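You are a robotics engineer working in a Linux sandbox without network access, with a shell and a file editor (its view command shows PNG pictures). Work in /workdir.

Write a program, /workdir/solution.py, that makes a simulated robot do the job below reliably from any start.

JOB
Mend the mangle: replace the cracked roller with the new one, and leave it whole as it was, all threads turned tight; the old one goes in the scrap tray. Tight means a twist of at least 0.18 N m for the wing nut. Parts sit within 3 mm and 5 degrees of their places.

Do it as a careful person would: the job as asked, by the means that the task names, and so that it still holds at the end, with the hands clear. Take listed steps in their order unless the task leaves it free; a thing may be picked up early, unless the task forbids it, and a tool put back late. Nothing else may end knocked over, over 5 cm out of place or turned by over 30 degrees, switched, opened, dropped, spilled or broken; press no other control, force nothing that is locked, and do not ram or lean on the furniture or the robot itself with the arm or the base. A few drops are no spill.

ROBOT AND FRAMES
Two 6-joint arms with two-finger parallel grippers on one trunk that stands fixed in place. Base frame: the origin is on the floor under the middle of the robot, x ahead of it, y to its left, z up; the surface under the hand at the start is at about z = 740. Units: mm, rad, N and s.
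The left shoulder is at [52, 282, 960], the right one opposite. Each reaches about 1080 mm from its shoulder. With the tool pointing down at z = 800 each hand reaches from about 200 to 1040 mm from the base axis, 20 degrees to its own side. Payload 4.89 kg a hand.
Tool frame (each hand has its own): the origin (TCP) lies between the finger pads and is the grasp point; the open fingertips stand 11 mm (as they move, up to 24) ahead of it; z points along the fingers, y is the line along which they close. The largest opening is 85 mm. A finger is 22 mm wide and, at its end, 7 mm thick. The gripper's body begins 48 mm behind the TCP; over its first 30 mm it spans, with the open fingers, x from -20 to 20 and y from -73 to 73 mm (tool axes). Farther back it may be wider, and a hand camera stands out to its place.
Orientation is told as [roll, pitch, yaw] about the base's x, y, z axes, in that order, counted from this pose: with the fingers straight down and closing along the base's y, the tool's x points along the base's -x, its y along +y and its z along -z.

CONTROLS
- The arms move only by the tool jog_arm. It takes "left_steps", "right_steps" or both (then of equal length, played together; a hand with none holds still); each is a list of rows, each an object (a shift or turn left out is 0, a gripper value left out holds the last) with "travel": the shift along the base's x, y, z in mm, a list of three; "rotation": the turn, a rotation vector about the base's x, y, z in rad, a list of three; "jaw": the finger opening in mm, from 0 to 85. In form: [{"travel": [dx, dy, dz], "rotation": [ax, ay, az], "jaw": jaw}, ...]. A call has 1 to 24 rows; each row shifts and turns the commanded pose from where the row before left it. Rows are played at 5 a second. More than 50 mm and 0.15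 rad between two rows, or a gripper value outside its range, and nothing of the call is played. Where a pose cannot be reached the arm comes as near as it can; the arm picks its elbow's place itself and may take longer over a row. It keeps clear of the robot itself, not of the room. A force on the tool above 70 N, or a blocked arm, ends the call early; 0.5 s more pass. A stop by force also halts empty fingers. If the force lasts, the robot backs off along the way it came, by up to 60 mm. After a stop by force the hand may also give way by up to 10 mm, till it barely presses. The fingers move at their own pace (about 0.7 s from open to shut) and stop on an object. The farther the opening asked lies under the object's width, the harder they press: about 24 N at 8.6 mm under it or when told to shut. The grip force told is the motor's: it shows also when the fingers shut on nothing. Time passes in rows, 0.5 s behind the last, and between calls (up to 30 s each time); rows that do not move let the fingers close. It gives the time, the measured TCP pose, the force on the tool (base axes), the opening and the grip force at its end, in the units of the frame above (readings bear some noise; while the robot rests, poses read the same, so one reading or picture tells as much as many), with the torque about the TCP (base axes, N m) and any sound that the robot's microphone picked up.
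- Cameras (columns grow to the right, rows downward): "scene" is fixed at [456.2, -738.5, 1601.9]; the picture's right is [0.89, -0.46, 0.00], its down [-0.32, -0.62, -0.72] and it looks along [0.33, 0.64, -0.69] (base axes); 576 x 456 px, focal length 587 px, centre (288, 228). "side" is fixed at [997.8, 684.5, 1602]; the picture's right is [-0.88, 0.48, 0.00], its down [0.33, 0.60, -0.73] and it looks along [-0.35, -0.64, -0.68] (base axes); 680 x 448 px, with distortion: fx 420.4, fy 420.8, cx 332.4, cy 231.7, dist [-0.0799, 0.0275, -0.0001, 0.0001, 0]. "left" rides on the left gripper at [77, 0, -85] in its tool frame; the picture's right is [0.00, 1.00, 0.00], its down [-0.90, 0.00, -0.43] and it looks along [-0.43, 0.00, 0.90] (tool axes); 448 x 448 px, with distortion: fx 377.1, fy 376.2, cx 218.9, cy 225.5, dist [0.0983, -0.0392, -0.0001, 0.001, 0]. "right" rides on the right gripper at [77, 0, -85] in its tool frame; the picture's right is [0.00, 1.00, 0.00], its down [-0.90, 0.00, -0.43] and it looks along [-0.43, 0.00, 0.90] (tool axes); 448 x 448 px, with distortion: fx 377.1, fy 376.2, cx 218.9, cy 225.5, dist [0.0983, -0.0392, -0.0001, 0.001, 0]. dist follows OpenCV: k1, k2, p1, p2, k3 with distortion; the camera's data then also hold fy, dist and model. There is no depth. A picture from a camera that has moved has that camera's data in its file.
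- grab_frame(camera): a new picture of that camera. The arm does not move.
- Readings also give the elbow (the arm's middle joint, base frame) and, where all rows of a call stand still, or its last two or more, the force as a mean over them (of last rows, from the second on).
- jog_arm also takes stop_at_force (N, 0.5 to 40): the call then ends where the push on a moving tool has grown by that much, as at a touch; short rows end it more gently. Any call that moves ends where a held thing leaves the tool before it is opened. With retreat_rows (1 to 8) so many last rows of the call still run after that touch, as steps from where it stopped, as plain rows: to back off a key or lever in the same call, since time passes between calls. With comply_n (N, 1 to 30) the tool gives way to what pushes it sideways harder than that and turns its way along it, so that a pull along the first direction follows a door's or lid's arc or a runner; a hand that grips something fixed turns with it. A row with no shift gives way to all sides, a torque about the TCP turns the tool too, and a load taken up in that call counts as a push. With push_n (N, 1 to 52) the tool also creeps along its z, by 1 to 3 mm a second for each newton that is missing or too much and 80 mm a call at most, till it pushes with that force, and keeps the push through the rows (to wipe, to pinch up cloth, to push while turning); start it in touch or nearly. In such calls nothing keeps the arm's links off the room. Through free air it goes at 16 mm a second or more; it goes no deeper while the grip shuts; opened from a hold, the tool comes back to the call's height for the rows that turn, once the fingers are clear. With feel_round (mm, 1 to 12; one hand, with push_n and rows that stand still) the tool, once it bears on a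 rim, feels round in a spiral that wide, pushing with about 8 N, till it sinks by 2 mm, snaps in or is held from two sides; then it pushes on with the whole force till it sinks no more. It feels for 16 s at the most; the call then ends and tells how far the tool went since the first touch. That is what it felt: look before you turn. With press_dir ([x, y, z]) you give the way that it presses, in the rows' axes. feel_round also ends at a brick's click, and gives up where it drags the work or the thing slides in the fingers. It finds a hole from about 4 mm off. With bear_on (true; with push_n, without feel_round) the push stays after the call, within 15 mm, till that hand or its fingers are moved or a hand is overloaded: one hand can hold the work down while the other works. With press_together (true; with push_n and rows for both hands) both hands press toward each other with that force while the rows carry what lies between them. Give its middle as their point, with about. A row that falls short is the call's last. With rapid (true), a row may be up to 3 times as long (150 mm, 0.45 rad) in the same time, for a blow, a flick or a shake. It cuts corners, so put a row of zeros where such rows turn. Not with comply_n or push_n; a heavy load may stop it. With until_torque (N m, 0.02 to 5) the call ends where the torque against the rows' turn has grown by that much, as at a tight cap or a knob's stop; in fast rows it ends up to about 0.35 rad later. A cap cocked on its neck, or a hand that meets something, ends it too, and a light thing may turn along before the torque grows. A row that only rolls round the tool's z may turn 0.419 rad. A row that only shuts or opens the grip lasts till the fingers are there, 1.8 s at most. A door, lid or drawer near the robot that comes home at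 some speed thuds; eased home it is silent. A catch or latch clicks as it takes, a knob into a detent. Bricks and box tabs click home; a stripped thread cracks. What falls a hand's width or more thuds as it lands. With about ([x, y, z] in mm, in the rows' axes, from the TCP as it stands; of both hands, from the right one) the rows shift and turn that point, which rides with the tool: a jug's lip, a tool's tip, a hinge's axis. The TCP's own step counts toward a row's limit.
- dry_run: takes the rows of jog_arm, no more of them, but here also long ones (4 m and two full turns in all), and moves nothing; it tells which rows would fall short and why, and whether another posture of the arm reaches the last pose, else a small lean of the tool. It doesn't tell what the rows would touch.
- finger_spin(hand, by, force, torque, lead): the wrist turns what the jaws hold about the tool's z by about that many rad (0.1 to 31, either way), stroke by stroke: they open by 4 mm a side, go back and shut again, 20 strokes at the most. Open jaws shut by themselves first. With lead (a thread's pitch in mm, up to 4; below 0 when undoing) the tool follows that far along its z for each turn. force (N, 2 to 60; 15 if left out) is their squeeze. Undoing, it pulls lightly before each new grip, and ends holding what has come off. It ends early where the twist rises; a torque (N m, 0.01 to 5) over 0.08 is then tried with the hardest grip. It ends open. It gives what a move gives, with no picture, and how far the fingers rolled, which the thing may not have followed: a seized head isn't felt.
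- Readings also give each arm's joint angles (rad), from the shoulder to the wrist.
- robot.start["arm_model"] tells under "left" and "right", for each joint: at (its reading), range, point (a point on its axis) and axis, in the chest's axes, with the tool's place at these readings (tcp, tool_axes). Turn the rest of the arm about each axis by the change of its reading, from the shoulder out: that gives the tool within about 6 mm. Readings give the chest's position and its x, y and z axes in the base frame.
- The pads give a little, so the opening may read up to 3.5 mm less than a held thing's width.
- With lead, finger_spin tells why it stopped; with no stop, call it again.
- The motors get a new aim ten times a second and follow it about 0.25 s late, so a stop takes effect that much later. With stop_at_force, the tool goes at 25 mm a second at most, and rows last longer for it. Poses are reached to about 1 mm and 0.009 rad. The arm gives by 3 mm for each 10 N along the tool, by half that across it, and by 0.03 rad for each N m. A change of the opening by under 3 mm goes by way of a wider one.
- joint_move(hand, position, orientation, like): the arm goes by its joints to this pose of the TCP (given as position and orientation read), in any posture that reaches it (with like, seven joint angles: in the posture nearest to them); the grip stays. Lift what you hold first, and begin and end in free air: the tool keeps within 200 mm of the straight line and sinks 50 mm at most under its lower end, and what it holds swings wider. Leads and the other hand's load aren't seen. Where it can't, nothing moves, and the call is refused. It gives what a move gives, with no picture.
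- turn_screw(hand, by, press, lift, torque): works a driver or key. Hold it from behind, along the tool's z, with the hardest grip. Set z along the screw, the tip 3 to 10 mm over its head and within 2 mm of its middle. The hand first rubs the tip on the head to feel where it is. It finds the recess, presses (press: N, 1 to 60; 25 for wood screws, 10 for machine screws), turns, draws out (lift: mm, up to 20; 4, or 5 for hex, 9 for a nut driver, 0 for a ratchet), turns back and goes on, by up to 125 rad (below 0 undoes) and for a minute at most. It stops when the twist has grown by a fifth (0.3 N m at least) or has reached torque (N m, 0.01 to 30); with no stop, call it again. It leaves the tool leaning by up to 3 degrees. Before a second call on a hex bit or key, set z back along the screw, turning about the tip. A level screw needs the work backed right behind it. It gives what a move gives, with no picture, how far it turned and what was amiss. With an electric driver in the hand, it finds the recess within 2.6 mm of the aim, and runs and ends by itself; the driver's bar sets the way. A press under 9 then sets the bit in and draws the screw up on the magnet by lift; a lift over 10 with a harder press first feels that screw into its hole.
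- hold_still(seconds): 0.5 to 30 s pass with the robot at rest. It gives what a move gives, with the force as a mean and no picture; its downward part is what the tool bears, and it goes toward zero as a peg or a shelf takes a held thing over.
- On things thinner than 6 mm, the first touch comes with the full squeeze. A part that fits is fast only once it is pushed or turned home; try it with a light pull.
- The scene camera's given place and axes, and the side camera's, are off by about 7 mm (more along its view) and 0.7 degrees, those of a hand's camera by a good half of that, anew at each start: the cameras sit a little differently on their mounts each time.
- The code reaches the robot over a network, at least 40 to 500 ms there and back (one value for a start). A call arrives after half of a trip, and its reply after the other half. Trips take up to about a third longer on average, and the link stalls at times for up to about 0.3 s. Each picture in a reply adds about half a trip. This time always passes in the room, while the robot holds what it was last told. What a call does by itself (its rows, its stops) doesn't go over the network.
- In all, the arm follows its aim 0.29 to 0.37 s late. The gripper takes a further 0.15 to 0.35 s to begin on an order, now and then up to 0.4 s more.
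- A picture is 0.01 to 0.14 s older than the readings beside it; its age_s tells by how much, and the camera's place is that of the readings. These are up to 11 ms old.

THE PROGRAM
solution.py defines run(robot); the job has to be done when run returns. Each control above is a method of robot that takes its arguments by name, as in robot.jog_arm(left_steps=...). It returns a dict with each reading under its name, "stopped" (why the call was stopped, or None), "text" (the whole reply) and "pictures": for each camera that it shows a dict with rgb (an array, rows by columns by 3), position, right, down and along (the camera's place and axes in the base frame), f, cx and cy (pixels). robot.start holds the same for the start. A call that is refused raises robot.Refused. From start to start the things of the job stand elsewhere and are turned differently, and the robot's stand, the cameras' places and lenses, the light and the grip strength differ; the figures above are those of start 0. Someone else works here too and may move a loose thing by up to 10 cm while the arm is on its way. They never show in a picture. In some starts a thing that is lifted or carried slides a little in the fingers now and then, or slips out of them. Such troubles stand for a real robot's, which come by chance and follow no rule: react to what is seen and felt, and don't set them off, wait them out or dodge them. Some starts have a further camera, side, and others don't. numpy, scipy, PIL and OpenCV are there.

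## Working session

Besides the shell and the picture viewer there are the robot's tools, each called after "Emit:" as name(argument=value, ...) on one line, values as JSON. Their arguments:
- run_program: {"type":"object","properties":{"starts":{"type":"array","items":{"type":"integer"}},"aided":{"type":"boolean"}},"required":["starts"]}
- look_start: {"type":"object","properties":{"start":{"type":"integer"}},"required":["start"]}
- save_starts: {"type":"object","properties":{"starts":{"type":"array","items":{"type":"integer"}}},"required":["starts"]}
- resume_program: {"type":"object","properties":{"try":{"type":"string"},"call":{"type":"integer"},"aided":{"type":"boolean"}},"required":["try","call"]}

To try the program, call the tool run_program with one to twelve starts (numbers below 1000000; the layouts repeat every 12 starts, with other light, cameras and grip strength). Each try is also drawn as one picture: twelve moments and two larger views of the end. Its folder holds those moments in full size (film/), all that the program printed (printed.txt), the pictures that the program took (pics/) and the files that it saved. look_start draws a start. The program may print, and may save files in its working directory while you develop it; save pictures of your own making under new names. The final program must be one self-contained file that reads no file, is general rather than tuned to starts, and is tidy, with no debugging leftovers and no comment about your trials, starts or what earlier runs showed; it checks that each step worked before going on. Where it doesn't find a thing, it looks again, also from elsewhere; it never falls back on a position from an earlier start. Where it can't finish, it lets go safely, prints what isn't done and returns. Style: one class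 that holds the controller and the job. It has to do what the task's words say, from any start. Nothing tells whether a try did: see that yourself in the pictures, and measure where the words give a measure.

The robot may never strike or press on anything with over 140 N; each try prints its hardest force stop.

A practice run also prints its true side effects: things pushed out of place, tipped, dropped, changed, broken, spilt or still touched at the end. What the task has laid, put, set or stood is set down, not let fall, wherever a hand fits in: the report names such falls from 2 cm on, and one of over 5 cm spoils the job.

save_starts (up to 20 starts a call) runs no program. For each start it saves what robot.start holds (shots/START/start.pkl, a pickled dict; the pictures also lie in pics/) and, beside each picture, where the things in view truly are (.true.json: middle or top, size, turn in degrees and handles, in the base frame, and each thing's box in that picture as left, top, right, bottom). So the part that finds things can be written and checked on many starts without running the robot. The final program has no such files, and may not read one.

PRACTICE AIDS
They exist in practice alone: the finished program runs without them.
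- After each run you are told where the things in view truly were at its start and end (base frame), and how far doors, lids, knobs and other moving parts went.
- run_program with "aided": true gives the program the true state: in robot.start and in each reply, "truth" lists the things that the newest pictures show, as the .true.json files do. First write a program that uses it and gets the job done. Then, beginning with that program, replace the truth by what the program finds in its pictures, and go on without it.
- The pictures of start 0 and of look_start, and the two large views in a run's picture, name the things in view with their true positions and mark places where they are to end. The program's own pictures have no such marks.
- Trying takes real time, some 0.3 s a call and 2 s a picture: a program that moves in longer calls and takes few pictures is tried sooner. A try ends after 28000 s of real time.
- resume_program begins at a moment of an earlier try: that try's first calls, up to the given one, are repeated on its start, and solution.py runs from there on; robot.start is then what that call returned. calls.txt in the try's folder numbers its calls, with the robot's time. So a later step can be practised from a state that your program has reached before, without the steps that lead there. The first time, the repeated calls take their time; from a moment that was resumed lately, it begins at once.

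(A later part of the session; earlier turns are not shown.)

```bash
cd /workdir; cat src/a_geom.py src/b_parts.py
```

```text
"""Mend the mangle: swap the cracked roller for the new one and put all back together.

Every thing is a union of convex pieces of known size. Things are found by matching their
outlines in the hand cameras' pictures, and the same shapes keep the hands from hitting them.
Poses are 4x4 matrices in the base frame; units are mm, rad, N and N m.
"""
from functools import lru_cache
from itertools import product
from types import SimpleNamespace

import cv2
import numpy as np
from scipy.spatial import ConvexHull
from scipy.spatial.transform import Rotation

PI = np.pi
X, Y, Z = np.eye(3)
BOTH = (1, -1)


# ---------------------------------------------------------------- poses

def shift(vector):
    pose = np.eye(4)
    pose[:3, 3] = vector
    return pose


def turn(rotation_vector):
    pose = np.eye(4)
    pose[:3, :3] = cv2.Rodrigues(np.asarray(rotation_vector, float))[0]
    return pose


def inverse(pose):
    return np.linalg.inv(pose)


def place_of(pose):
    return pose[:3, 3].copy()


def transform(pose, points):
    return np.asarray(points) @ pose[:3, :3].T + pose[:3, 3]


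def length(vector):
    return np.linalg.norm(vector, axis=-1)


def unit(vector):
    return vector / (np.linalg.norm(vector, axis=-1, keepdims=True) + 1e-9)


def rotation_between(start, end):
    return Rotation.from_matrix(end[:3, :3] @ start[:3, :3].T).as_rotvec()


def angle_between(a, b):
    return np.arccos(np.clip(unit(a) @ unit(b), -1, 1))


def swing(a, b):
    """The rotation vector that takes direction a to direction b the shortest way."""
    return unit(np.cross(a, b)) * angle_between(a, b)


# ---------------------------------------------------------------- shapes

def box(xs, ys, zs):
    return np.array(list(product(xs, ys, zs)), float)


def rod(axis, centre, *rings, sides=20):
    """A round piece along a main axis; each ring is (place along the axis, radius)."""
    angles = np.arange(sides) * 2 * PI / sides
    circle = np.outer(np.cos(angles), np.roll(axis, 1)) + np.outer(np.sin(angles), np.roll(axis, 2))
    return np.vstack([centre + along * axis + radius * circle for along, radius in rings])


def hull(*pieces):
    return np.vstack(pieces)


def pair(*pieces):
    """The pieces, and their copies half a turn round the z axis."""
    return [piece * (side, side, 1) for piece in pieces for side in BOTH]


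def depths(shape, points):
    """How far each point lies outside the shape; below zero inside it."""
    heights = points @ shape.planes[:, :3].T + shape.planes[:, 3]
    return np.maximum.reduceat(heights, shape.firsts, axis=1).min(axis=1)


def solid(pieces, spacing):
    """Convex pieces as planes, points along their edges and spots on their faces."""
    planes, edges, spots = [], [], []
    for corners in pieces:
        body = ConvexHull(corners)
        normals = body.equations[:, :3]
        planes.append(np.unique(body.equations.round(5), axis=0))
        for face, triangle in enumerate(corners[body.simplices]):
            area = length(np.cross(*(triangle[1:] - triangle[0]))) / 2
            for k in range(int(area / (2 * spacing) ** 2 + face * 0.618 % 1)):
                u, v = np.sqrt((k * 0.755 + 0.45) % 1), (k * 0.570 + 0.5) % 1
                spots.append(((1 - u, u * v, u - u * v) @ triangle, normals[face]))
            for corner, other in enumerate(body.neighbors[face]):
                if other > face and normals[face] @ normals[other] < 0.9999:
                    a, b = np.delete(triangle, corner, axis=0)
                    count = max(1, round(length(b - a) / spacing))
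                    edges += [(a + (b - a) * (k + 0.5) / count, unit(b - a), normals[face], normals[other])
                              for k in range(count)]
    shape = SimpleNamespace(pieces=pieces, planes=np.vstack(planes), corners=np.vstack(pieces),
                            firsts=np.cumsum([0] + [len(p) for p in planes[:-1]]))
    edges, spots = np.array(edges), np.array(spots)
    for a, b in ((2, 3), (3, 2)):
        edges = edges[depths(shape, edges[:, 0] + 0.3 * edges[:, a] - 0.1 * edges[:, b]) > 0]
    shape.spots = spots[depths(shape, spots[:, 0] + 0.3 * spots[:, 1]) > 0]
    shape.points, shape.tangents, shape.normals = edges[:, 0], edges[:, 1], edges[:, 2:]
    shape.sharp = (edges[:, 2] * edges[:, 3]).sum(axis=1) < 0.75
    shape.radius = length(shape.corners).max()
    return shape


def hidden(shape, points, eye):
    """Which of the points the shape hides from the eye, all in the shape's frame."""
    result = np.zeros(len(points), bool)
    near = length(np.cross(eye, unit(points - eye))) < shape.radius
    if near.any():
        at_point = (points[near] @ shape.planes[:, :3].T + shape.planes[:, 3] + 0.1).astype(np.float32)
        slope = (shape.planes[:, :3] @ eye + shape.planes[:, 3]).astype(np.float32) - at_point
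        crossing = -at_point / np.where(slope == 0, 1e-6, slope)
        enter = np.maximum.reduceat(np.where(slope < 0, crossing, 0), shape.firsts, axis=1)
        leave = np.minimum.reduceat(np.where(slope < 0, 1, crossing), shape.firsts, axis=1)
        result[near] = (np.maximum(enter, 0) < np.minimum(leave, 1)).any(axis=1)
    return result


def gap(shape, pose, other, other_pose):
    """About how far two shapes are apart; below zero where they overlap."""
    nearest = 60.0
    for a, b, relative in ((shape, other, inverse(other_pose) @ pose), (other, shape, inverse(pose) @ other_pose)):
        points = transform(relative, a.points)
        close = ((points > b.corners.min(axis=0) - 30) & (points < b.corners.max(axis=0) + 30)).all(axis=1)
        if close.any():
            nearest = min(nearest, depths(b, points[close]).min())
    return nearest


def lowest(shape, pose):
    return transform(pose, shape.corners)[:, 2].min()


# ---------------------------------------------------------------- the mangle and its parts
# The mangle's frame stands on the table under its middle, with y along the rollers and z up.
# Each part has its own frame in its middle, turned as it sits in the mangle.

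STUD = np.array([-18.0, 112.0, 0.0])
FRAME_TOP = 175.3
STUD_TOP = 200.6
PITCH = 1.0
HALF_TURN = turn(PI * Z)

UPRIGHT = (102.5, 121.6)
FRAME = [box((-70, 70), (-134, 134), (0, 14.4)), rod(Y, 60.4 * Z, (-98.7, 21), (98.7, 21), sides=28)] + pair(
    hull(box((-49.8, 49.8), UPRIGHT, (14.4, 23.6)), box((-26.8, 26.8), UPRIGHT, (59.4,))),
    box((-26.8, 26.8), UPRIGHT, (59.4, 94.5)),
    *[hull(box((8.5 * side, 26.8 * side), UPRIGHT, (94.5, 168.2)),
           box((11.4 * side, 26.8 * side), (103.5, 120.6), (FRAME_TOP,))) for side in BOTH],
    rod(Z, STUD, (FRAME_TOP, 3), (STUD_TOP, 3), sides=10))
CRANK = [rod(Y, 60 * Z, (-141, 8), (-122, 8), sides=12), box((-9, 9), (-149, -141), (17, 70)),
         rod(Y, 24 * Z, (-190, 7), (-149, 7), sides=12)]
ROLLER = [rod(Y, 0, (-99.6, 19), (-97.8, 21), (97.8, 21), (99.6, 19), sides=24),
          rod(Y, 0, (-125.6, 8), (125.6, 8), sides=12)]
BLOCK = [box((-7.9, 7.9), (-10.9, 10.9), (-2.2, 18.7)),
         hull(box((-8, 8), (-9, 9), (-16, -2.2)), box((-6, 6), (-7.5, 7.5), (-19,)))
         ] + pair(box((-14, 14), (10.9, 14.6), (-2.2, 18.7)))
LEAF = [box((-7.2, 7.2), (y,), (z - 4.2, z)) for y, z in ((13.7, 4.9), (40, 2.3), (65, -2.5), (90, -9), (120, -9))]
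SPRING = [box((-10.6, 10.6), (-13.7, 13.7), (-2.8, 13))] + pair(
    box((-13.3, 13.3), (92.9, 99.1), (-13.2, -9)), *[hull(a, b) for a, b in zip(LEAF, LEAF[1:])])
BAR_HOLES = pair(rod(Z, STUD, (-8.2, 4.1), (8.2, 4.1), sides=12))
BAR = [box((-27, 27), (-135, 135), (-8, 8))] + BAR_HOLES
WING = ((6, -9.4), (9.3, -9.4), (18.8, 3.1), (17.9, 11), (11.9, 11), (6, 0.7))
NUT = [rod(Z, 0, (-11, 8.5), (1.2, 6.8), sides=24), rod(Z, 0, (-11.2, 3.4), (1.4, 3.4), sides=12)] + pair(
    hull(*[box((-1.9, 1.9), (y,), (z,)) for y, z in WING]))
TRAY = [box((-46, 46), (-141, 141), (0, 4))] + pair(
    hull(box((43, 46), (-141, 141), (0,)), box((45, 49.5), (-144.5, 144.5), (25,))),
    hull(box((-46, 46), (138, 141), (0,)), box((-49.5, 49.5), (140, 144.5), (25,))))

# Colours are ranges of log brightness, redness and yellowness, counted from the table's.
STEEL = ((-2.2, -0.07, -0.22), (-0.2, 0.10, 0.16))
WOOD = ((-1.6, 0.07, 0.11), (0.5, 0.20, 0.36))
BLACK = ((-4.0, -0.15, -0.38), (-0.8, 0.05, 0.06))
YELLOW = ((-2.2, 0.14, 0.40), (0.6, 0.42, 0.95))
WHITE = ((-0.9, -0.06, -0.22), (0.8, 0.03, -0.02))
RED = ((-2.5, 0.80, 0.20), (0.2, 2.20, 1.20))
TABLE = ((-0.9, -0.03, -0.05), (0.6, 0.04, 0.08))


def grips(point, closing, width, opening, depth, cost=0.0, leans=None, corners=(0,)):
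    """Ways to take hold at a point of a part: tool poses in the part's frame.

    The point lies depth ahead of the TCP, and by one of corners to the side on the pads."""
    start = -Z if abs(closing @ Z) < 0.95 else X
    approach = unit(start - (start @ closing) * closing)
    straight = shift(point)
    straight[:3, :3] = np.column_stack([np.cross(closing, approach), closing, approach])
    leans = np.arange(0, 360, 7.5) if leans is None else leans
    return [SimpleNamespace(pose=straight @ turn(np.radians(lean) * Y) @ side @ shift((corner, 0, -depth)),
                            point=np.array(point), width=width, opening=opening, cost=cost + abs(corner) / 50)
            for lean in leans for side in (np.eye(4), HALF_TURN) for corner in corners]


def kind(pieces, spacing, colour, rests=(), fitting=(), spare=()):
    """A kind of thing: its shape, the other ways it may lie, and its grips for fitting and for rescue."""
    shape = solid(pieces, spacing)
    step = 15 if shape.radius < 50 else 4
    lies = []
    for rest in [np.eye(4)] + [turn(np.radians(rest)) for rest in rests]:
        rest = shift(-lowest(shape, rest) * Z) @ rest
        lies += [turn(np.radians(yaw) * Z) @ rest for yaw in range(0, 180 if abs(rest[2, 2]) > 0.99 else 360, step)]
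    return dict(pieces=pieces, shape=shape, colour=colour, lies=lies, cell=spacing * 0.7,
                fitting_grips=list(fitting), all_grips=list(fitting) + list(spare))


LEANS = (0, -15, 15, -30, 30)
ROLLS = [turn(np.radians(angle) * Y) for angle in LEANS + (-45, 45)]
ROLLER_GRIPS = [grip for roll in ROLLS for y in (0, -14, 14)
                for grip in grips(y * Y, roll[:3, 0], 42, 58, 10, abs(y) / 20, LEANS + (-45, 45))]
KINDS = {
    "new roller": kind(ROLLER, 4, WHITE, fitting=ROLLER_GRIPS),
    "cracked roller": kind(ROLLER, 4, YELLOW, fitting=ROLLER_GRIPS),
    "bearing block": kind(
        BLOCK, 2, YELLOW, (180 * X, 90 * X, 90 * Y), grips(8 * Z, Y, 29, 44, 19, leans=LEANS[:3]),
        grips(7 * Z, Y, 29, 44, 14, 0.3) + grips(4 * Z, Y, 29, 40, 19, 0.5)
        + grips((0, 12, 8), X, 28, 42, 14, 0.6) + grips((0, -12, 8), X, 28, 42, 14, 0.6)),
    "leaf spring": kind(
        SPRING, 4, BLACK, (180 * Y, 97 * Y), grips(5 * Z, X, 22, 44, 16, leans=LEANS),
        grips(5 * Z, X, 22, 34, 21, 0.5) + grips(5 * Z, Z, 16, 36, 18, 0.5)),
    "top bar": kind(
        BAR, 4, WOOD, (180 * Y, 90 * Y), grips(0 * Y, X, 54, 74, 13.5, leans=LEANS),
        grips(15 * X, Z, 16, 36, 12, 0.5) + grips(-15 * X, Z, 16, 36, 12, 0.5)),
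    "wing nut": kind(
        NUT, 1.5, STEEL, (97 * Y, 116 * Y), grips(0 * Z, X, 16, 34, 14.4, leans=(0,)),
        grips(5 * Z, Y, 37, 52, 20, 0.5, corners=(0, -7, 7))),
    "scrap tray": kind(TRAY, 5, RED),
}


@lru_cache(maxsize=None)
def hand_shape(opening, with_wrist=False):
    """The gripper in its tool frame, and if asked the room that camera and wrist may take."""
    half = opening / 2
    tip = np.interp(opening, (16, 28, 42, 54, 70, 85), (24.1, 23.6, 22.1, 20.3, 16.5, 11))
    pieces = pair(box((-11, 11), (half, half + 7.5), (tip, tip - 39)),
                  hull(box((-8, 8), (half + 7, half + 13), (tip - 14,)),
                       box((-8, 8), (half + 7, half + 16), (tip - 39,))),
                  hull(box((-15, 15), (half + 4, half + 18), (tip - 39,)),
                       box((-15, 15), (half + 4, half + 36), (tip - 50, tip - 60)), box((-20, 20), (5, 68), (-80,))))
    pieces += [box((-20, 20), (-40, 40), (-48, -80)), rod(Z, 0, (-70, 39), (-290, 46), sides=12),
               box((-60, -30), (-25, 25), (-62, -112))]
    if with_wrist:
        pieces += [box((35, 97), (-24, 24), (-74, -125)), rod(Z, 0, (-205, 135), (-290, 135), sides=12)]
    return solid(pieces, 6)
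```

```bash
cd /workdir; cat src/c_vis.py dev/hook.py
```

```text
# ---------------------------------------------------------------- pictures

TINT_GAIN = np.array([1, 2, 2], np.float32)
FAINT_EDGE = 0.05


def camera_pose(picture):
    pose = shift(picture["position"])
    pose[:3, :3] = np.column_stack([picture["right"], picture["down"], picture["along"]])
    return pose


def make_view(picture, pose, table_colour, hands):
    """A picture as brightness and two tints, with the bare table at (1, 0, 0) and the hands masked."""
    balanced = cv2.GaussianBlur(picture["rgb"].astype(np.float32), (0, 0), 0.7) / table_colour
    mix = np.array([[1 / 3, 1 / 3, 1 / 3], [1, -1, 0], [0.5, 0.5, -1]])
    view = SimpleNamespace(image=(balanced @ mix.T).astype(np.float32), pose=pose,
                           masked=np.zeros(balanced.shape[:2], np.uint8),
                           focal=np.array([picture["f"], picture.get("fy", picture["f"])]),
                           centre=np.array([picture["cx"], picture["cy"]]) - 0.5,
                           lens=picture.get("dist", np.zeros(5)))
    for shape, tool in hands:
        for piece in shape.pieces:
            corners = transform(tool, piece)
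            if transform(inverse(pose), corners)[:, 2].min() > 5:
                cv2.fillConvexPoly(view.masked, cv2.convexHull(project(view, corners).astype(np.int32)), 255)
    view.masked = cv2.dilate(view.masked, np.ones((7, 7)))
    view.masked[:4] = view.masked[-4:] = view.masked[:, :4] = view.masked[:, -4:] = 255
    return view


def project(view, points):
    local = (points - view.pose[:3, 3]) @ view.pose[:3, :3]
    flat = np.clip(local[..., :2] / np.maximum(local[..., 2:], 1), -9, 9)
    x, y = flat[..., 0], flat[..., 1]
    k1, k2, p1, p2, k3 = view.lens
    r2 = np.minimum(x * x + y * y, 1)
    scale = 1 + r2 * (k1 + r2 * (k2 + r2 * k3)) + 2 * (p1 * y + p2 * x)
    return np.stack([x * scale + p2 * r2, y * scale + p1 * r2], axis=-1) * view.focal + view.centre


def sample(image, pixels):
    return cv2.remap(image, pixels.astype(np.float32), None, cv2.INTER_LINEAR, borderMode=cv2.BORDER_REPLICATE)


def in_sight(view, points, screens):
    """Which points the view shows; screens are the (shape, pose) of what may stand in the way."""
    u, v = np.clip(project(view, points).round().astype(int), 0, np.array(view.masked.shape[::-1]) - 1).T
    seen = view.masked[v, u] == 0
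    for shape, pose in screens:
        back = inverse(pose)
        seen[seen] = ~hidden(shape, transform(back, points[seen]), transform(back, place_of(view.pose)))
    return seen


def outline(shape, pose, eye, creases):
    """Points and tangents of the shape's contour as seen from the eye, with or without its creases."""
    eye = transform(inverse(pose), eye)
    facing = np.einsum("nkj,nj->nk", shape.normals, eye - shape.points) > 0
    keep = (facing[:, 0] != facing[:, 1]) | (facing[:, 0] & shape.sharp & creases)
    keep[keep] = ~hidden(shape, shape.points[keep], eye)
    return transform(pose, shape.points[keep]), shape.tangents[keep] @ pose[:3, :3].T


def face_spots(shape, pose, eye):
    eye = transform(inverse(pose), eye)
    facing = (shape.spots[:, 1] * unit(eye - shape.spots[:, 0])).sum(axis=1) > 0.3
    return transform(pose, shape.spots[facing, 0])


def edge_weight(square_step, brightness):
    return square_step / (square_step + FAINT_EDGE ** 2 * (0.15 + brightness))


def edge_offsets(view, points, tangents, reach):
    """Look across each edge point for the picture's edge, up to reach pixels away.

    Gives its offset in pixels, its weight from 0 to 1, and the offset that a shift of 1 mm causes."""
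    pixels = project(view, points)
    per_mm = project(view, points[:, None] + np.eye(3)) - pixels[:, None]
    along = unit(np.einsum("nj,njk->nk", tangents, per_mm))
    across = along[:, ::-1] * (1, -1)
    steps = np.arange(-reach - 4, reach + 5)
    line = pixels[:, None] + steps[:, None] * across[:, None]
    profile = sum(sample(view.image, line + side * along[:, None]) for side in (-1, 0, 1)) / 3
    rise = (profile[:, 2:] - profile[:, :-2]) * TINT_GAIN
    slope = length(rise)
    crisp = np.minimum(slope[:, 3:-3], length(rise[:, 3:-3] - (rise[:, :-6] + rise[:, 6:]) / 2))
    before, here, after = slope[:, 2:-4], slope[:, 3:-3], slope[:, 4:-2]
    weight = edge_weight(crisp ** 2, profile[:, 4:-4, 0]) * (here > before) * (here >= after)
    offset = steps[4:-4] + np.clip((after - before) / (2 * np.maximum(2 * here - before - after, 1e-6)), -1, 1)
    merit = weight * crisp ** 0.3 * np.exp(-(offset / reach) ** 2)
    best = np.arange(len(points)), merit.argmax(axis=1)
    return offset[best], weight[best], np.einsum("njk,nk->nj", per_mm, across)


def twist_rows(frame, points, gradients):
    """How the edge offsets change as the points shift and turn with the frame, in its own axes."""
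    return np.hstack([gradients @ frame[:3, :3], np.cross(points - frame[:3, 3], gradients) @ frame[:3, :3]])


def twist_between(start, end):
    return np.concatenate([place_of(end) - place_of(start), rotation_between(start, end)]).reshape(2, 3).dot(
        start[:3, :3]).ravel()


def twisted(pose, twist):
    return pose @ shift(twist[:3]) @ turn(twist[3:])


def edge_terms(view, shape, pose, screens, reach):
    """The shape's visible edge points in a view, with their offsets, robust weights and gradients."""
    points, tangents = outline(shape, pose, place_of(view.pose), True)
    seen = in_sight(view, points, screens)
    if not seen.any():
        return np.zeros((0, 3)), np.zeros(0), np.zeros(0), np.zeros((0, 3))
    offsets, weights, gradients = edge_offsets(view, points[seen], tangents[seen], reach)
    return points[seen], offsets, weights / (1 + (offsets / (0.35 * reach)) ** 2), gradients


def fit(shape, pose, views, screens, slack, frame=None, reaches=(7, 5, 4, 3, 2, 2)):
    """Pull the shape onto the edges in the views.

    Slack tells how far it is likely to be off along and about the axes of the frame."""
    start = shift(place_of(pose)) if frame is None else frame
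    frame, relative = start, inverse(start) @ pose
    stiffness = 1 / np.square(slack)
    for reach in reaches:
        matrix, pull = np.diag(stiffness), -stiffness * twist_between(start, frame)
        for view in views:
            points, offsets, weights, gradients = edge_terms(view, shape, frame @ relative, screens, reach)
            rows = twist_rows(frame, points, gradients)
            matrix += (rows.T * weights) @ rows
            pull += (rows.T * weights) @ offsets
        frame = twisted(frame, np.linalg.solve(matrix, pull))
    return frame @ relative


def likeness(pixels, colour):
    """How well each pixel goes with the colour, from 0 to 1."""
    bright = pixels[..., :1] + 0.03
    values = np.concatenate([np.log(bright), pixels[..., 1:] / bright], axis=-1)
    return np.exp(-np.square((values - np.clip(values, *colour)) / (0.3, 0.05, 0.08)).sum(axis=-1))


def support(shape, pose, views, screens, colour=None, partly=False):
    """How well the views bear out the shape at this pose, from 0 to 1; weak views and weak ends count most."""
    marks, shares = [], []
    for view in views:
        points, tangents = outline(shape, pose, place_of(view.pose), shape.radius < 50)
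        seen = in_sight(view, points, screens)
        if seen.sum() < (8 if partly else max(8, 0.15 * len(seen))):
            continue
        offsets, weights, gradients = edge_offsets(view, points[seen], tangents[seen], 2)
        hits = weights * np.exp(-np.square(offsets / np.maximum(1.5, 0.9 * length(gradients))))
        along = transform(inverse(pose), points[seen])[:, 1] / shape.corners[:, 1].max()
        ends = [hits[side * along > 0.7].mean() for side in BOTH if (side * along > 0.7).sum() > 8]
        mark = (hits.mean() + min(ends + [hits.mean()])) / 2
        if colour:
            spots = face_spots(shape, pose, place_of(view.pose))
            spots = spots[in_sight(view, spots, screens)]
            if len(spots):
                mark *= min(1, 0.3 + likeness(sample(view.image, project(view, spots)[None]), colour).mean())
        marks.append(mark)
        shares.append(seen.mean())
    if not marks:
        return 0.0
    shown = 1 if partly else min(1, 0.4 + 1.5 * sum(shares))
    return shown * np.exp(np.average(np.log(np.add(marks, 0.01)), weights=shares))


def edge_maps(image):
    """How crisp an edge lies near each pixel, for eight directions across it."""
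    crisp = (image - cv2.GaussianBlur(image, (0, 0), 3)) * TINT_GAIN
    du, dv = (cv2.Sobel(crisp, -1, *order, scale=0.25) for order in ((1, 0), (0, 1)))
    uu, vv, uv = (du * du).sum(axis=2), (dv * dv).sum(axis=2), (du * dv).sum(axis=2)
    strength = edge_weight(uu + vv, image[..., 0])
    direction = np.arctan2(2 * uv, uu - vv) / 2
    return [cv2.GaussianBlur(strength * np.cos(direction - k * PI / 8) ** 4, (0, 0), 0.8) for k in range(8)]


def sweep(view, thing, tile, size):
    """Slide the thing's outlines over a square tile of a level surface: (mark, pose) for each way to lie."""
    eye, cell = place_of(view.pose), thing.cell
    span, rim = int(size / 2 / cell) + 1, int(1.6 * thing.shape.radius / cell)
    middle = tile + thing.lies[0][2, 3] * Z
    axis = np.arange(-span - rim, span + rim + 1) * cell
    pixels = project(view, middle + axis[None, :, None] * X + axis[:, None, None] * Y)
    plan = sample(view.image, pixels)
    maps = edge_maps(plan) + [likeness(plan, thing.colour)]
    maps = np.where(sample(view.masked, pixels) == 0, maps, 0.15).astype(np.float32)

    def flatten(points):
        return (eye + (points - eye) * (middle[2] - eye[2]) / (points[:, 2:] - eye[2]) - middle)[:, :2] / cell

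    def mean_over(layers, points, most):
        cells = np.clip(flatten(points).round().astype(int), -rim, rim) + rim
        chosen = list(zip(layers, cells))[::len(cells) // most + 1]
        return sum(maps[k, v:v + 2 * span + 1, u:u + 2 * span + 1] for k, (u, v) in chosen) / len(chosen)

    found = []
    for lie in thing.lies:
        pose = shift(tile) @ lie
        points, tangents = outline(thing.shape, pose, eye, thing.shape.radius < 50)
        along = flatten(points + tangents) - flatten(points)
        layers = np.round(np.arctan2(along[:, 0], -along[:, 1]) * 8 / PI).astype(int) % 8
        spots = face_spots(thing.shape, pose, eye)
        marks = mean_over(layers, points, 120) * (0.4 + 0.6 * mean_over([8] * len(spots), spots, 30))
        v, u = np.unravel_index(marks.argmax(), marks.shape)
        found.append((marks[v, u], shift(((u - span) * cell, (v - span) * cell, 0)) @ pose))
    return found


def apart(thing, pose, other):
    """How far the thing's ends and top move from one pose to the other, either way round."""
    marks = np.array([thing.shape.radius * Y, -thing.shape.radius * Y, (0 if thing.pieces is ROLLER else 20) * Z])
    return min(length(transform(pose, marks) - transform(other @ side, marks)).max()
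               for side in (np.eye(4), HALF_TURN))


def distinct(thing, found, count):
    """The best poses among (mark, pose) pairs, leaving out near copies."""
    poses = []
    for _, pose in sorted(found, key=lambda item: -item[0]):
        if all(apart(thing, pose, other) > 6 * thing.cell for other in poses):
            poses.append(pose)
            if len(poses) == count:
                break
    return poses


def search(view, thing, areas):
    """Rough poses of the thing in a view, lying in one of the level areas (middle, half width)."""
    size = 50 * thing.cell + 40
    found = []
    for middle, half in areas:
        count = int(np.ceil(2 * half / size))
        for u, v in product((np.arange(count) - (count - 1) / 2) * size, repeat=2):
            tile = middle + u * X + v * Y
            if in_sight(view, tile + box((-1, 0, 1), (-1, 0, 1), (0,)) * size / 3, []).any():
                found += [(mark, np.append(pose[:2, 3], tile[2])) for mark, pose in sweep(view, thing, tile, size)]
    places = []
    for _, place in sorted(found, key=lambda item: -item[0]):
        if len(places) < 5 and all(length(place - other) > thing.shape.radius / 2 for other in places):
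            places.append(place)
    return [pose for rank, place in enumerate(places)
            for pose in distinct(thing, sweep(view, thing, place, 16 * thing.cell), 6 - rank)]



# ================= practice hook (not part of the final file)
import pickle, time, sys, traceback
_T0 = time.process_time()
def _log(*a):
    with open('log.txt', 'a') as f: print(*a, file=f)
def _p(T): return None if T is None else f"{np.round(T[:3,3],1).tolist()} yaw{np.degrees(np.arctan2(T[1,1],T[0,1])):.1f} tilt{np.degrees(np.arccos(np.clip(T[2,2],-1,1))):.1f}"
class _Spy:
    def __init__(s, r):
        s.r = r; s.start = r.start; s.Refused = r.Refused; s.n = 0; s.pics = 0; s.truth = []; s.clock = 0; s.rec = open('rec.pkl', 'wb'); pickle.dump(dict(r.start), s.rec)
    def __getattr__(s, name):
        def call(**kw):
            try: out = getattr(s.r, name)(**kw)
            except s.Refused as e:
                s.n += 1; _log('   REFUSED', name, str(e)[:200]); pickle.dump((name, kw, str(e)), s.rec); raise
            s.n += 1; pickle.dump((name, kw, dict(out)), s.rec); s.rec.flush()
            s.clock = out.get('clock', s.clock)
            if name == 'grab_frame': s.pics += 1; s.truth = out.get('truth') or []
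            if name == 'dry_run':
                if 'every row' not in out['text']: _log('      dry', out['text'][:150].replace('\n', ' '))
            elif name != 'grab_frame':
                heard = [l for l in out['text'].split('\n') if l.startswith('heard')]
                h = 'right' if 'right_steps' in kw else 'left'
                if heard or out['stopped']: _log('      stop', s.n, h, (out['stopped'] or '')[:90], heard, out[h + '_position'], 'op', out[h + '_opening'], 'F', out[h + '_wrist_force'])
            return out
        return call
def _wrap(name):
    f = getattr(MangleMender, name)
    def g(self, *a, **k):
        th = next((x for x in a if isinstance(x, SimpleNamespace) and hasattr(x, 'seat')), None); r = self.robot
        tag = lambda: f"{r.clock:.0f}s c{r.n} p{r.pics} cpu{time.process_time()-_T0:.0f} {name} {th.name if th else ''}"
        if name == 'see_to': _log('==', tag(), a[1].__name__)
        try: out = f(self, *a, **k)
        except Setback as e:
            if not hasattr(e, 'seen'): e.seen = 1; _log('  SETBACK', tag(), e)
            raise
        if name == 'rank': _log('      rank', f'p{r.pics}', len(a[1]), [(round(float(m), 2), np.round(p[:3, 3]).astype(int).tolist(), round(np.degrees(np.arccos(np.clip(p[2, 2], -1, 1))))) for m, p in out[:3]])
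        elif name == 'twist': _log('      twist', round(out, 3))
        elif name == 'plan': _log('   ', tag(), out and (out[0], out[1].width, _p(th.pose @ out[1].pose), '->', _p(out[2] @ out[1].pose)))
        elif name in ('calibrate', 'find_mangle', 'survey'): _log('   ', tag(), _p(self.mangle), np.round(_S[-8:], 2).tolist())
        elif name != 'see_to':
            t = ''
            if name in ('locate', 'confirm', 'measure_load'):
                c = [x for x in r.truth if x['name'] == th.name]
                if c:
                    x = min(c, key=lambda x: length(np.array(x['centre']) - th.pose[:3, 3])); t = f"err {np.round(th.pose[:3,3]-x['centre'],1).tolist()} true yaw{x['yaw']} tilt{x['tilt']}"
                t += f' sup {_S[-1]:.2f}'
            _log('   ', tag(), _p(th.pose), t)
        return out
    setattr(MangleMender, name, g)
for _n in 'see_to rank twist plan calibrate find_mangle survey locate confirm measure_load grasp lift set_down put_aside lower_into_seat unscrew screw_down hand_over'.split():
    if hasattr(MangleMender, _n): _wrap(_n)
_S = []; _support = support
def support(*a, **k):
    _S.append(float(_support(*a, **k))); return _S[-1]
def run(robot):
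    spy = _Spy(robot); job = MangleMender(spy)
    try: job.mend()
    except Exception: _log(traceback.format_exc()); print('CRASH')
    _log('END', spy.clock, spy.n, spy.pics, time.process_time() - _T0)
```

```bash
cd /workdir; sed -n 1,430p src/d_job.py
```

```text
# ---------------------------------------------------------------- the robot and the job

HANDS = ("left", "right")
OTHER = {"left": "right", "right": "left"}
SIDE = {"left": 1, "right": -1}
DOWN = turn(PI * Y)
HIGH = 300           # a hand this far above the table is clear of all that stands on it
RUN_IN = 55          # the last stretch to a grip is gone slowly, along the fingers
TIGHT = 0.30         # twist for the wing nuts, safely above the 0.18 N m asked for
SEEN = 0.5           # least support for a thing to count as seen
CELL = 10            # of the table's map
GRID = np.stack(np.meshgrid(np.arange(100, 1300, CELL), np.arange(-900, 900, CELL), indexing="ij"), axis=-1)
LYING = (10, 10, 0.5, 0.02, 0.02, 0.3)
LOOSE = (10, 10, 10, 0.2, 0.2, 0.3)


class Setback(Exception):
    """A step went wrong and is to be tried afresh."""


def wrap(angle, period=2 * PI):
    return (angle + period / 2) % period - period / 2


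def raised(pose, height):
    return shift(height * Z) @ pose


def backed(tool, distance):
    return tool @ shift(-distance * Z)


def rows_along(poses):
    return [{"travel": (place_of(b) - place_of(a)).tolist(), "rotation": rotation_between(a, b).tolist()}
            for a, b in zip(poses, poses[1:])]


def new_thing(name, seat=None, parking=None):
    """Seat and parking are in the mangle's frame. While a hand holds the thing, in_hand is its pose there."""
    return SimpleNamespace(name=name, seat=seat, parking=parking, pose=None, views=[], hand=None, in_hand=None,
                           grip=None, misses=[], tight=False, **KINDS[name])


class MangleMender:
    """Drives the two arms and does the job."""

    def __init__(self, robot):
        self.robot = robot
        self.state = robot.start
        self.bases = {hand: self.state["chest position"]
                      + np.dot(self.state["arm_model"][hand]["point"][0], self.state["chest axes"]) for hand in HANDS}
        self.mounts = {hand: inverse(self.tool(hand)) @ camera_pose(self.state["pictures"][hand]) for hand in HANDS}
        self.given_mounts = dict(self.mounts)
        self.table = 740.0
        self.table_colours = {}
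        self.bare = np.zeros(GRID.shape[:2], bool)
        self.headroom = np.zeros(GRID.shape[:2])
        self.mangle = None
        self.fixtures = []
        self.tray = new_thing("scrap tray")
        self.old = new_thing("cracked roller", 103 * Z)
        self.new = new_thing("new roller", 103 * Z, (-170, 0))
        self.blocks = [new_thing("bearing block", side * 112 * Y + 130 * Z, (-170, side * 250)) for side in BOTH]
        self.spring = new_thing("leaf spring", 162 * Z, (-170, 0))
        self.bar = new_thing("top bar", 183.3 * Z, (-290, 0))
        self.nuts = [new_thing("wing nut", side * STUD + 202.3 * Z, (-170, side * 380)) for side in BOTH]
        self.things = [self.tray, self.old, self.new, *self.blocks, self.spring, self.bar, *self.nuts]

    # ------------------------------------------------------------ readings and what is known

    def tool(self, hand):
        pose = shift(self.state[hand + "_position"])
        pose[:3, :3] = Rotation.from_euler("xyz", self.state[hand + "_orientation"]).as_matrix()
        return pose @ DOWN

    def opening(self, hand):
        return self.state[hand + "_opening"]

    def load(self, hand):
        return next((thing for thing in self.things if thing.hand == hand), None)

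    def seat(self, thing):
        return self.mangle @ shift(thing.seat)

    def others(self, thing):
        """Shape and pose of all that is known, but for the thing."""
        return self.fixtures + [(other.shape, other.pose) for other in self.things
                                if other is not thing and other.pose is not None]

    def on_table(self, point):
        return np.append(point[:2], self.table)

    def bearing(self, hand, point):
        return np.arctan2(*(point - self.bases[hand])[1::-1])

    def nearer_hand(self, point):
        return min(HANDS, key=lambda hand: length(point - self.bases[hand]))

    def yaw_and_tilt(self, hand, pose):
        """The tool's turn as a yaw within the wrist's range, followed by a tilt."""
        tilt = swing(-Z, pose[:3, 2])
        ahead = -(turn(-tilt) @ pose)[:2, 0]
        middle = self.bearing(hand, place_of(pose))
        return middle + wrap(np.arctan2(ahead[1], ahead[0]) - middle), tilt

    def strain(self, hand, pose):
        """How awkward a tool pose is for an arm; infinite where it is out of the question."""
        wrist = place_of(pose) - 242 * pose[:3, 2] - self.bases[hand]
        if pose[2, 2] > -0.49 or length(wrist) > 935 or length(wrist[:2]) < 250 or wrist[0] < 150:
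            return np.inf
        yaw, tilt = self.yaw_and_tilt(hand, pose)
        roll = abs(yaw - self.bearing(hand, place_of(pose)))
        if roll > 2.55:
            return np.inf
        return 2 * tilt @ tilt + 0.05 * roll + length(wrist) / 2000 + max(0, length(wrist) - 890) / 100

    def clearance(self, shape, pose, thing=None):
        return min([gap(shape, pose, *other) for other in self.others(thing)] + [lowest(shape, pose) - self.table])

    def is_free(self, hand, pose, opening, margin=12):
        """Whether the hand with its load is clear of the table and of all that is known."""
        thing = self.load(hand)
        return (self.clearance(hand_shape(round(opening), True), pose, thing) > margin
                and (thing is None or self.clearance(thing.shape, pose @ thing.in_hand, thing) > margin))

    def is_charted(self, pose):
        """Whether nothing unknown can stand in the way of a hand at this pose."""
        cell = np.clip((pose[:2, 3] - GRID[0, 0]) // CELL, 0, np.array(self.bare.shape) - 1).astype(int)
        return pose[2, 3] > self.table + HIGH - 1 or self.headroom[tuple(cell)] > 70

    # ------------------------------------------------------------ moving

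    def path(self, hand, stops, step=45):
        """Tool poses, one for each row, along straight lines through the stops."""
        poses = [stops[0]]
        for start, end in zip(stops, stops[1:]):
            (yaw, tilt), (end_yaw, end_tilt) = self.yaw_and_tilt(hand, start), self.yaw_and_tilt(hand, end)
            travel = place_of(end) - place_of(start)
            count = int(np.ceil(max(length(travel) / step, (abs(end_yaw - yaw) + length(end_tilt - tilt)) / 0.145)
                                - 1e-4))
            poses += [shift(place_of(start) + t * travel) @ turn(tilt + t * (end_tilt - tilt))
                      @ turn((yaw + t * (end_yaw - yaw)) * Z) @ DOWN for t in np.linspace(0, 1, count + 1)[1:]]
        return poses

    def can_reach(self, hand, stops):
        poses = [self.tool(hand)]
        for stop in stops:
            poses += self.path(hand, [poses[-1], stop])[:0:-8][::-1]
        try:
            reply = self.robot.dry_run(**{hand + "_steps": rows_along(poses) or [{}]})
        except self.robot.Refused:
            return False
        return "every row is in reach" in reply["text"]

    def play(self, hand, rows, **options):
        """Play the rows; False if they were cut short. Keeps track of the hand's load."""
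        for first in range(0, len(rows), 24):
            self.state = self.robot.jog_arm(**{hand + "_steps": rows[first:first + 24]}, **options)
            for thing in self.things:
                if thing.hand:
                    self.follow_load(thing)
            if self.state["stopped"]:
                return False
        return True

    def follow_load(self, thing):
        thing.pose = self.tool(thing.hand) @ thing.in_hand
        if "left the tool" in (self.state["stopped"] or "") or abs(self.opening(thing.hand) - thing.grip.width) > 5:
            self.state = self.robot.hold_still(seconds=1.5)
            if self.opening(thing.hand) < 2:
                thing.hand = None
            raise Setback(f"the {thing.name} slipped")

    def move(self, hand, *stops, step=45, jaw=None, guard=None):
        """Go through the stops. With a guard, stop at a touch of that force and give False."""
        rows = rows_along(self.path(hand, [self.tool(hand), *stops], 5 if guard else step)) or [{}]
        if jaw is not None:
            rows[0]["jaw"] = jaw
        if guard:
            return self.play(hand, rows, stop_at_force=guard)
        if not self.play(hand, rows + [{}]) or length(place_of(self.tool(hand)) - place_of(stops[-1])) > 10:
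            raise Setback(f"the {hand} arm was held up")
        return True

    def settle(self, hand, pose):
        """Go to a pose nearby as exactly as the arm can."""
        for _ in range(3):
            tool = self.tool(hand)
            if length(place_of(tool) - place_of(pose)) < 0.6 and length(rotation_between(tool, pose)) < 0.007:
                return
            self.move(hand, pose, step=20)

    def route(self, hand, start, end, opening):
        """Stops that lead up, across and down, no higher than need be."""
        height = min(start[2, 3], end[2, 3])
        while True:
            stops = [raised(pose, max(0, height - pose[2, 3])) for pose in (start, end)]
            short = length(start[:2, 3] - end[:2, 3]) < 30
            if height > self.table + HIGH + 30 or all((short or self.is_charted(pose))
                                                      and self.is_free(hand, pose, opening)
                                                      for pose in self.path(hand, stops, 20)):
                return stops + [end]
            height += 12

    def travel(self, hand, pose, jaw=None):
        up, over, end = self.route(hand, self.tool(hand), pose, max(jaw or 0, self.opening(hand)))
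        if self.load(hand):
            self.move(hand, up, over, end, step=28)
            return
        if up[2, 3] > self.tool(hand)[2, 3] + 1:
            self.move(hand, up)
        self.move(hand, over, end, jaw=jaw)

    def withdraw(self, hand):
        """Take an empty hand out of the other one's way."""
        home = shift(self.on_table(self.bases[hand] + 360 * X) + (HIGH + 80) * Z) @ DOWN
        if length(place_of(self.tool(hand)) - place_of(home)) > 20:
            self.travel(hand, home, jaw=85)

    def set_jaw(self, hand, opening):
        self.play(hand, [{"jaw": opening}, {}])

    # ------------------------------------------------------------ looking

    def picture(self, hand):
        picture = self.robot.grab_frame(camera=hand)["pictures"][hand]
        colour = self.table_colours.setdefault(hand, np.median(picture["rgb"][100:300, 60:-60], axis=(0, 1)))
        hands = [(hand_shape(round(self.opening(each))), self.tool(each)) for each in HANDS]
        view = make_view(picture, self.tool(hand) @ self.mounts[hand], colour, hands)
        view.hand, view.tool = hand, self.tool(hand)
        return view

    def look(self, hand, target, heading, pitch, distance, thing=None):
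        """A picture of the target, from as near to the wished heading, pitch and distance as can be had."""
        mount, other = self.mounts[hand], OTHER[hand]
        if not self.load(other):
            self.withdraw(other)
        options = []
        for aside, steeper, farther in product((0, -0.4, 0.4, -0.8, 0.8, -1.6, 1.6, 2.6), (0, 0.2, -0.2, 0.45, 0.7),
                                               (0, 40, 80, 130, 190, 260)):
            pose = turn((heading + aside) * Z) @ turn((angle_between(mount[:3, 2], Z) - pitch - steeper) * Y) @ DOWN
            eye = target - (distance + farther) * (pose @ mount)[:3, 2]
            pose = shift(eye - place_of(pose @ mount)) @ pose
            if np.isfinite(self.strain(hand, pose)) and self.is_charted(pose):
                blocked = any(hidden(shape, transform(inverse(at), [target]), transform(inverse(at), eye))[0]
                              for shape, at in self.others(thing))
                options.append((abs(aside) + 2 * abs(steeper) + farther / 200 + 2 * blocked, pose))
        for _, pose in sorted(options, key=lambda option: option[0])[:40]:
            if (self.is_free(hand, pose, 85, 25)
                    and gap(hand_shape(85, True), pose, hand_shape(85, True), self.tool(other)) > 10
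                    and self.can_reach(hand, self.route(hand, self.tool(hand), pose, 85))):
                self.travel(hand, pose, jaw=85)
                return self.picture(hand)
        return None

    def survey(self):
        """Look over the table, find the mangle, and learn from it how the cameras sit."""
        views = []
        for x, y, pitch in ((480, 230, 0.0), (780, 250, 0.45), (650, 0, 0.3), (650, 520, 0.3), (950, 100, 0.7)):
            looks = [self.look(hand, self.on_table((x, y * SIDE[hand])), 0, pitch, 620) for hand in HANDS]
            views += [view for view in looks if view]
            if len(views) >= 4 and self.find_mangle(views):
                break
        else:
            raise RuntimeError("the mangle was not found")
        close_views = self.calibrate(views)
        self.table = self.mangle[2, 3]
        crank = solid(CRANK, 4)
        self.fixtures = [(solid(FRAME, 5), self.mangle)]
        for thing in (self.old, *self.blocks, self.spring, self.bar, *self.nuts):
            thing.pose = self.seat(thing)
        self.fixtures.append((crank, max(self.mangle, self.mangle @ HALF_TURN,
                                         key=lambda pose: support(crank, pose, close_views, self.others(None)))))
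        self.chart(views + close_views)
        for thing in (self.tray, self.new):
            ranked = [hit for view in views for hit in self.rank(
                thing, [view], search(view, thing, [(place_of(self.mangle), 620)]), LYING)]
            thing.pose = max(ranked, key=lambda hit: hit[0])[1] if ranked else None

    def whole_mangle(self):
        parts = (self.old, *self.blocks, self.spring, self.bar)
        return solid(FRAME + [piece + part.seat for part in parts for piece in part.pieces[:1 if part is self.bar else None]], 6)

    def find_mangle(self, views):
        whole = self.whole_mangle()
        flat_bar = SimpleNamespace(**{**vars(self.bar), "lies": [lie for lie in self.bar.lies if lie[2, 2] > 0.9]})
        found = []
        for view in views:
            for pose in search(view, flat_bar, [(self.on_table((700, 0)) + FRAME_TOP * Z, 530)])[::3]:
                pose = fit(whole, pose @ shift(-self.bar.seat), [view], [], (20, 20, 5, 0.01, 0.01, 0.1))
                found.append((support(whole, pose, [view], []), pose))
        mark, pose = max(found, key=lambda hit: hit[0], default=(0, None))
        if mark > 0.45:
            self.mangle = pose if pose[0, 0] > 0 else pose @ HALF_TURN
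        return mark > 0.45

    def calibrate(self, far_views):
        """Fit the mangle's pose and the cameras' mounts to pictures from several sides."""
        whole, views = self.whole_mangle(), []
        heading = np.arctan2(self.mangle[1, 0], self.mangle[0, 0])
        for hand in HANDS:
            side = SIDE[hand]
            for y, z, aside, pitch, distance in ((40, 120, 0, 1.0, 330), (60, 130, -0.8, 0.8, 300),
                                                 (90, 150, -1.57, 0.5, 260), (60, 150, 1.3, 0.3, 260)):
                views.append(self.look(hand, transform(self.mangle, (0, y * side, z)), heading + aside * side, pitch,
                                       distance))
        views = [view for view in views if view]
        found, rough = [], self.mangle
        random = np.random.default_rng(0)
        for scatter in (0, 1, 1, 1, 1, 1, 1, 1):
            self.mangle = rough @ shift(scatter * random.normal(0, 4, 3))
            self.mounts = {hand: mount @ shift(scatter * random.normal(0, 3, 3))
                           for hand, mount in self.given_mounts.items()}
            for reach in (26, 22, 18, 16, 13, 10, 8, 6, 4, 3, 2, 2):
                self.adjust(whole, far_views + views, reach)
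            found.append((min(support(whole, self.mangle, [view], []) for view in views), self.mangle, self.mounts))
            if found[-1][0] > 0.6:
                break
        mark, self.mangle, self.mounts = max(found, key=lambda hit: hit[0])
        if mark < 0.4:
            raise RuntimeError("the pictures of the mangle do not agree")
        for view in far_views + views:
            view.pose = view.tool @ self.mounts[view.hand]
        return views

    def adjust(self, whole, views, reach):
        """One least-squares step on the mangle's pose and both mounts."""
        level = shift(self.on_table(place_of(self.mangle))) @ turn(np.arctan2(self.mangle[1, 0], self.mangle[0, 0]) * Z)
        stiffness = 1 / np.square((50, 50, 1, 1e-4, 1e-4, 0.1) + 2 * (1, 1, 1, 0.002, 0.002, 0.002))
        strayed = [twist_between(level, self.mangle)] + [twist_between(self.given_mounts[hand], self.mounts[hand])
                                                         for hand in HANDS]
        matrix, pull = np.diag(stiffness), -stiffness * np.concatenate(strayed)
        for view in views:
            view.pose = view.tool @ self.mounts[view.hand]
            points, offsets, weights, gradients = edge_terms(view, whole, self.mangle, [], reach)
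            rows = np.hstack([twist_rows(self.mangle, points, gradients)]
                             + [-twist_rows(view.pose, points, gradients) * (hand == view.hand) for hand in HANDS])
            matrix += (rows.T * weights) @ rows / reach ** 2
            pull += (rows.T * weights) @ offsets / reach ** 2
        steps = np.linalg.solve(matrix, pull).reshape(3, 6)
        self.mangle = twisted(self.mangle, steps[0])
        self.mounts = {hand: twisted(self.mounts[hand], step) for hand, step in zip(HANDS, steps[1:])}

    def chart(self, views):
        """Map where the table is bare, and how far each place is from anything unknown."""
        points = np.dstack([GRID, np.full(self.bare.shape, self.table)])
        for view in views:
            plain = (likeness(view.image, TABLE) > 0.5) & (np.max(edge_maps(view.image), axis=0) < 0.45)
            plain = cv2.erode((plain & (view.masked == 0)).astype(np.uint8), np.ones((7, 7)))
            self.bare |= sample(plain, project(view, points)) > 0
        by_mangle = (np.abs(transform(inverse(self.mangle), points)[..., :2]) < (130, 230)).all(axis=-1)
        self.headroom = CELL * cv2.distanceTransform((self.bare | by_mangle).astype(np.uint8), cv2.DIST_L2, 3)

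    def rank(self, thing, views, starts, slack):
        """Fit the thing from each start: (support, pose), best first, without what clashes with known things."""
        others, ranked = self.others(thing), []
        for start in starts:
            pose = fit(thing.shape, start, views, others, slack)
            mark = support(thing.shape, pose, views, others, thing.colour)
            if mark > 0.3 and self.clearance(thing.shape, pose, thing) > -5:
                ranked.append((mark, pose))
        return sorted(ranked, key=lambda hit: -hit[0])

    def perches(self, thing):
        """Poses that a part may take over its seat: home, or caught at one end or both."""
        if thing.seat is None:
            return []
        seat = self.seat(thing)
        if thing.shape.radius < 50:
            heights, yaws = ((0, 7), range(0, 180, 20)) if thing.pieces is NUT else ((0, 25, 48), (0,))
            return [raised(seat, height) @ turn(np.radians(yaw) * Z) for height in heights for yaw in yaws]
        heights = (0, 30, 55, 80) if thing.pieces is ROLLER else (0, 13, 26)
        return [raised(seat, (a + b) / 2) @ turn((a - b) / 224 * X) for a in heights for b in heights]

    def inspect(self, thing, spot, expected, aside):
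        """Look for the thing around a spot, and make sure of a find from a second side."""
        hand = self.nearer_hand(spot)
        distance = 270 if thing.shape.radius < 50 else 350
        aloft = spot[2] > self.table + 60
        heading = aside + (-0.6 * SIDE[hand] if aloft else self.bearing(hand, spot))
        view = self.look(hand, spot, heading, 0.6 if aloft else 0.3, distance + 70 * (expected is None), thing)
        if view is None:
            return False
        if expected is not None:
            for mark, pose in self.rank(thing, [view], [expected], LYING):
                if mark > SEEN + 0.12 and apart(thing, pose, expected) < (2.5 if aloft else 8):
                    thing.pose, thing.views = pose, [view]
                    return True
        areas, starts = [(self.on_table(spot), 170)], []
        if length(spot[:2] - self.mangle[:2, 3]) < 250:
            top = FRAME_TOP + (16 if thing.pieces is NUT else 0)
            levels = (top,) if thing.shape.radius < 50 else (FRAME_TOP - 50, FRAME_TOP, STUD_TOP)
            areas += [(transform(self.mangle, (0, y, level)), 40) for level in levels
                      for y in ((-95, 0, 95) if thing.shape.radius < 50 else (0,))]
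            starts = self.perches(thing)
        ranked = self.rank(thing, [view], starts + search(view, thing, areas), (10, 10, 3, 0.1, 0.1, 0.3))
        for _ in range(2):
            if not ranked or ranked[0][0] < SEEN - 0.08:
                break
            place = place_of(ranked[0][1])
            near = [(mark, pose) for mark, pose in ranked if length(place_of(pose) - place) < 25]
            ranked = [(mark, pose) for mark, pose in ranked if length(place_of(pose) - place) >= 25]
            ray = place - place_of(view.pose)
            second = self.look(hand, place, heading - 1.1 * SIDE[hand], 0.6, distance - 30, thing)
            if second is None:
                continue
            starts = [shift(ray / ray[2] * up) @ pose for pose in distinct(thing, near, 4) for up in (0, 10, 20)]
            starts += distinct(thing, sweep(second, thing, self.on_table(place), 16 * thing.cell), 4)
            for mark, pose in self.rank(thing, [view, second], starts, LOOSE)[:1]:
                if mark > SEEN:
                    thing.pose, thing.views = pose, [view, second]
                    return True
        return False

    def locate(self, thing):
        """Find the thing where it was last known, or else ever farther from there."""
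        last = self.mangle if thing.pose is None else thing.pose
        thing.pose = None
        resting = self.clearance(thing.shape, last, thing) < 6
        below = self.on_table(place_of(last)) + 10 * Z
        steps = sorted(product(range(-3, 4), repeat=2), key=lambda step: (np.hypot(*step), step[0]))
        spots = [below + 190 * (u * X + v * Y) for u, v in steps]
        spots = [spot for spot in spots if spot[0] > 200 and length(spot - self.bases[self.nearer_hand(spot)]) < 1080]
        looks = [(place_of(last), last, 0)] * int(resting)
        looks += [(spot, None, aside) for chosen, aside in ((spots[:1], 0), (spots[:1], 1.5), (spots[:1], -1.5),
                                                            (spots[1:9], 0), (spots[:5], 2.4), (spots[9:], 0))
                  for spot in chosen]
        if not any(self.inspect(thing, *look) for look in looks):
            raise RuntimeError(f"the {thing.name} was not found")
```

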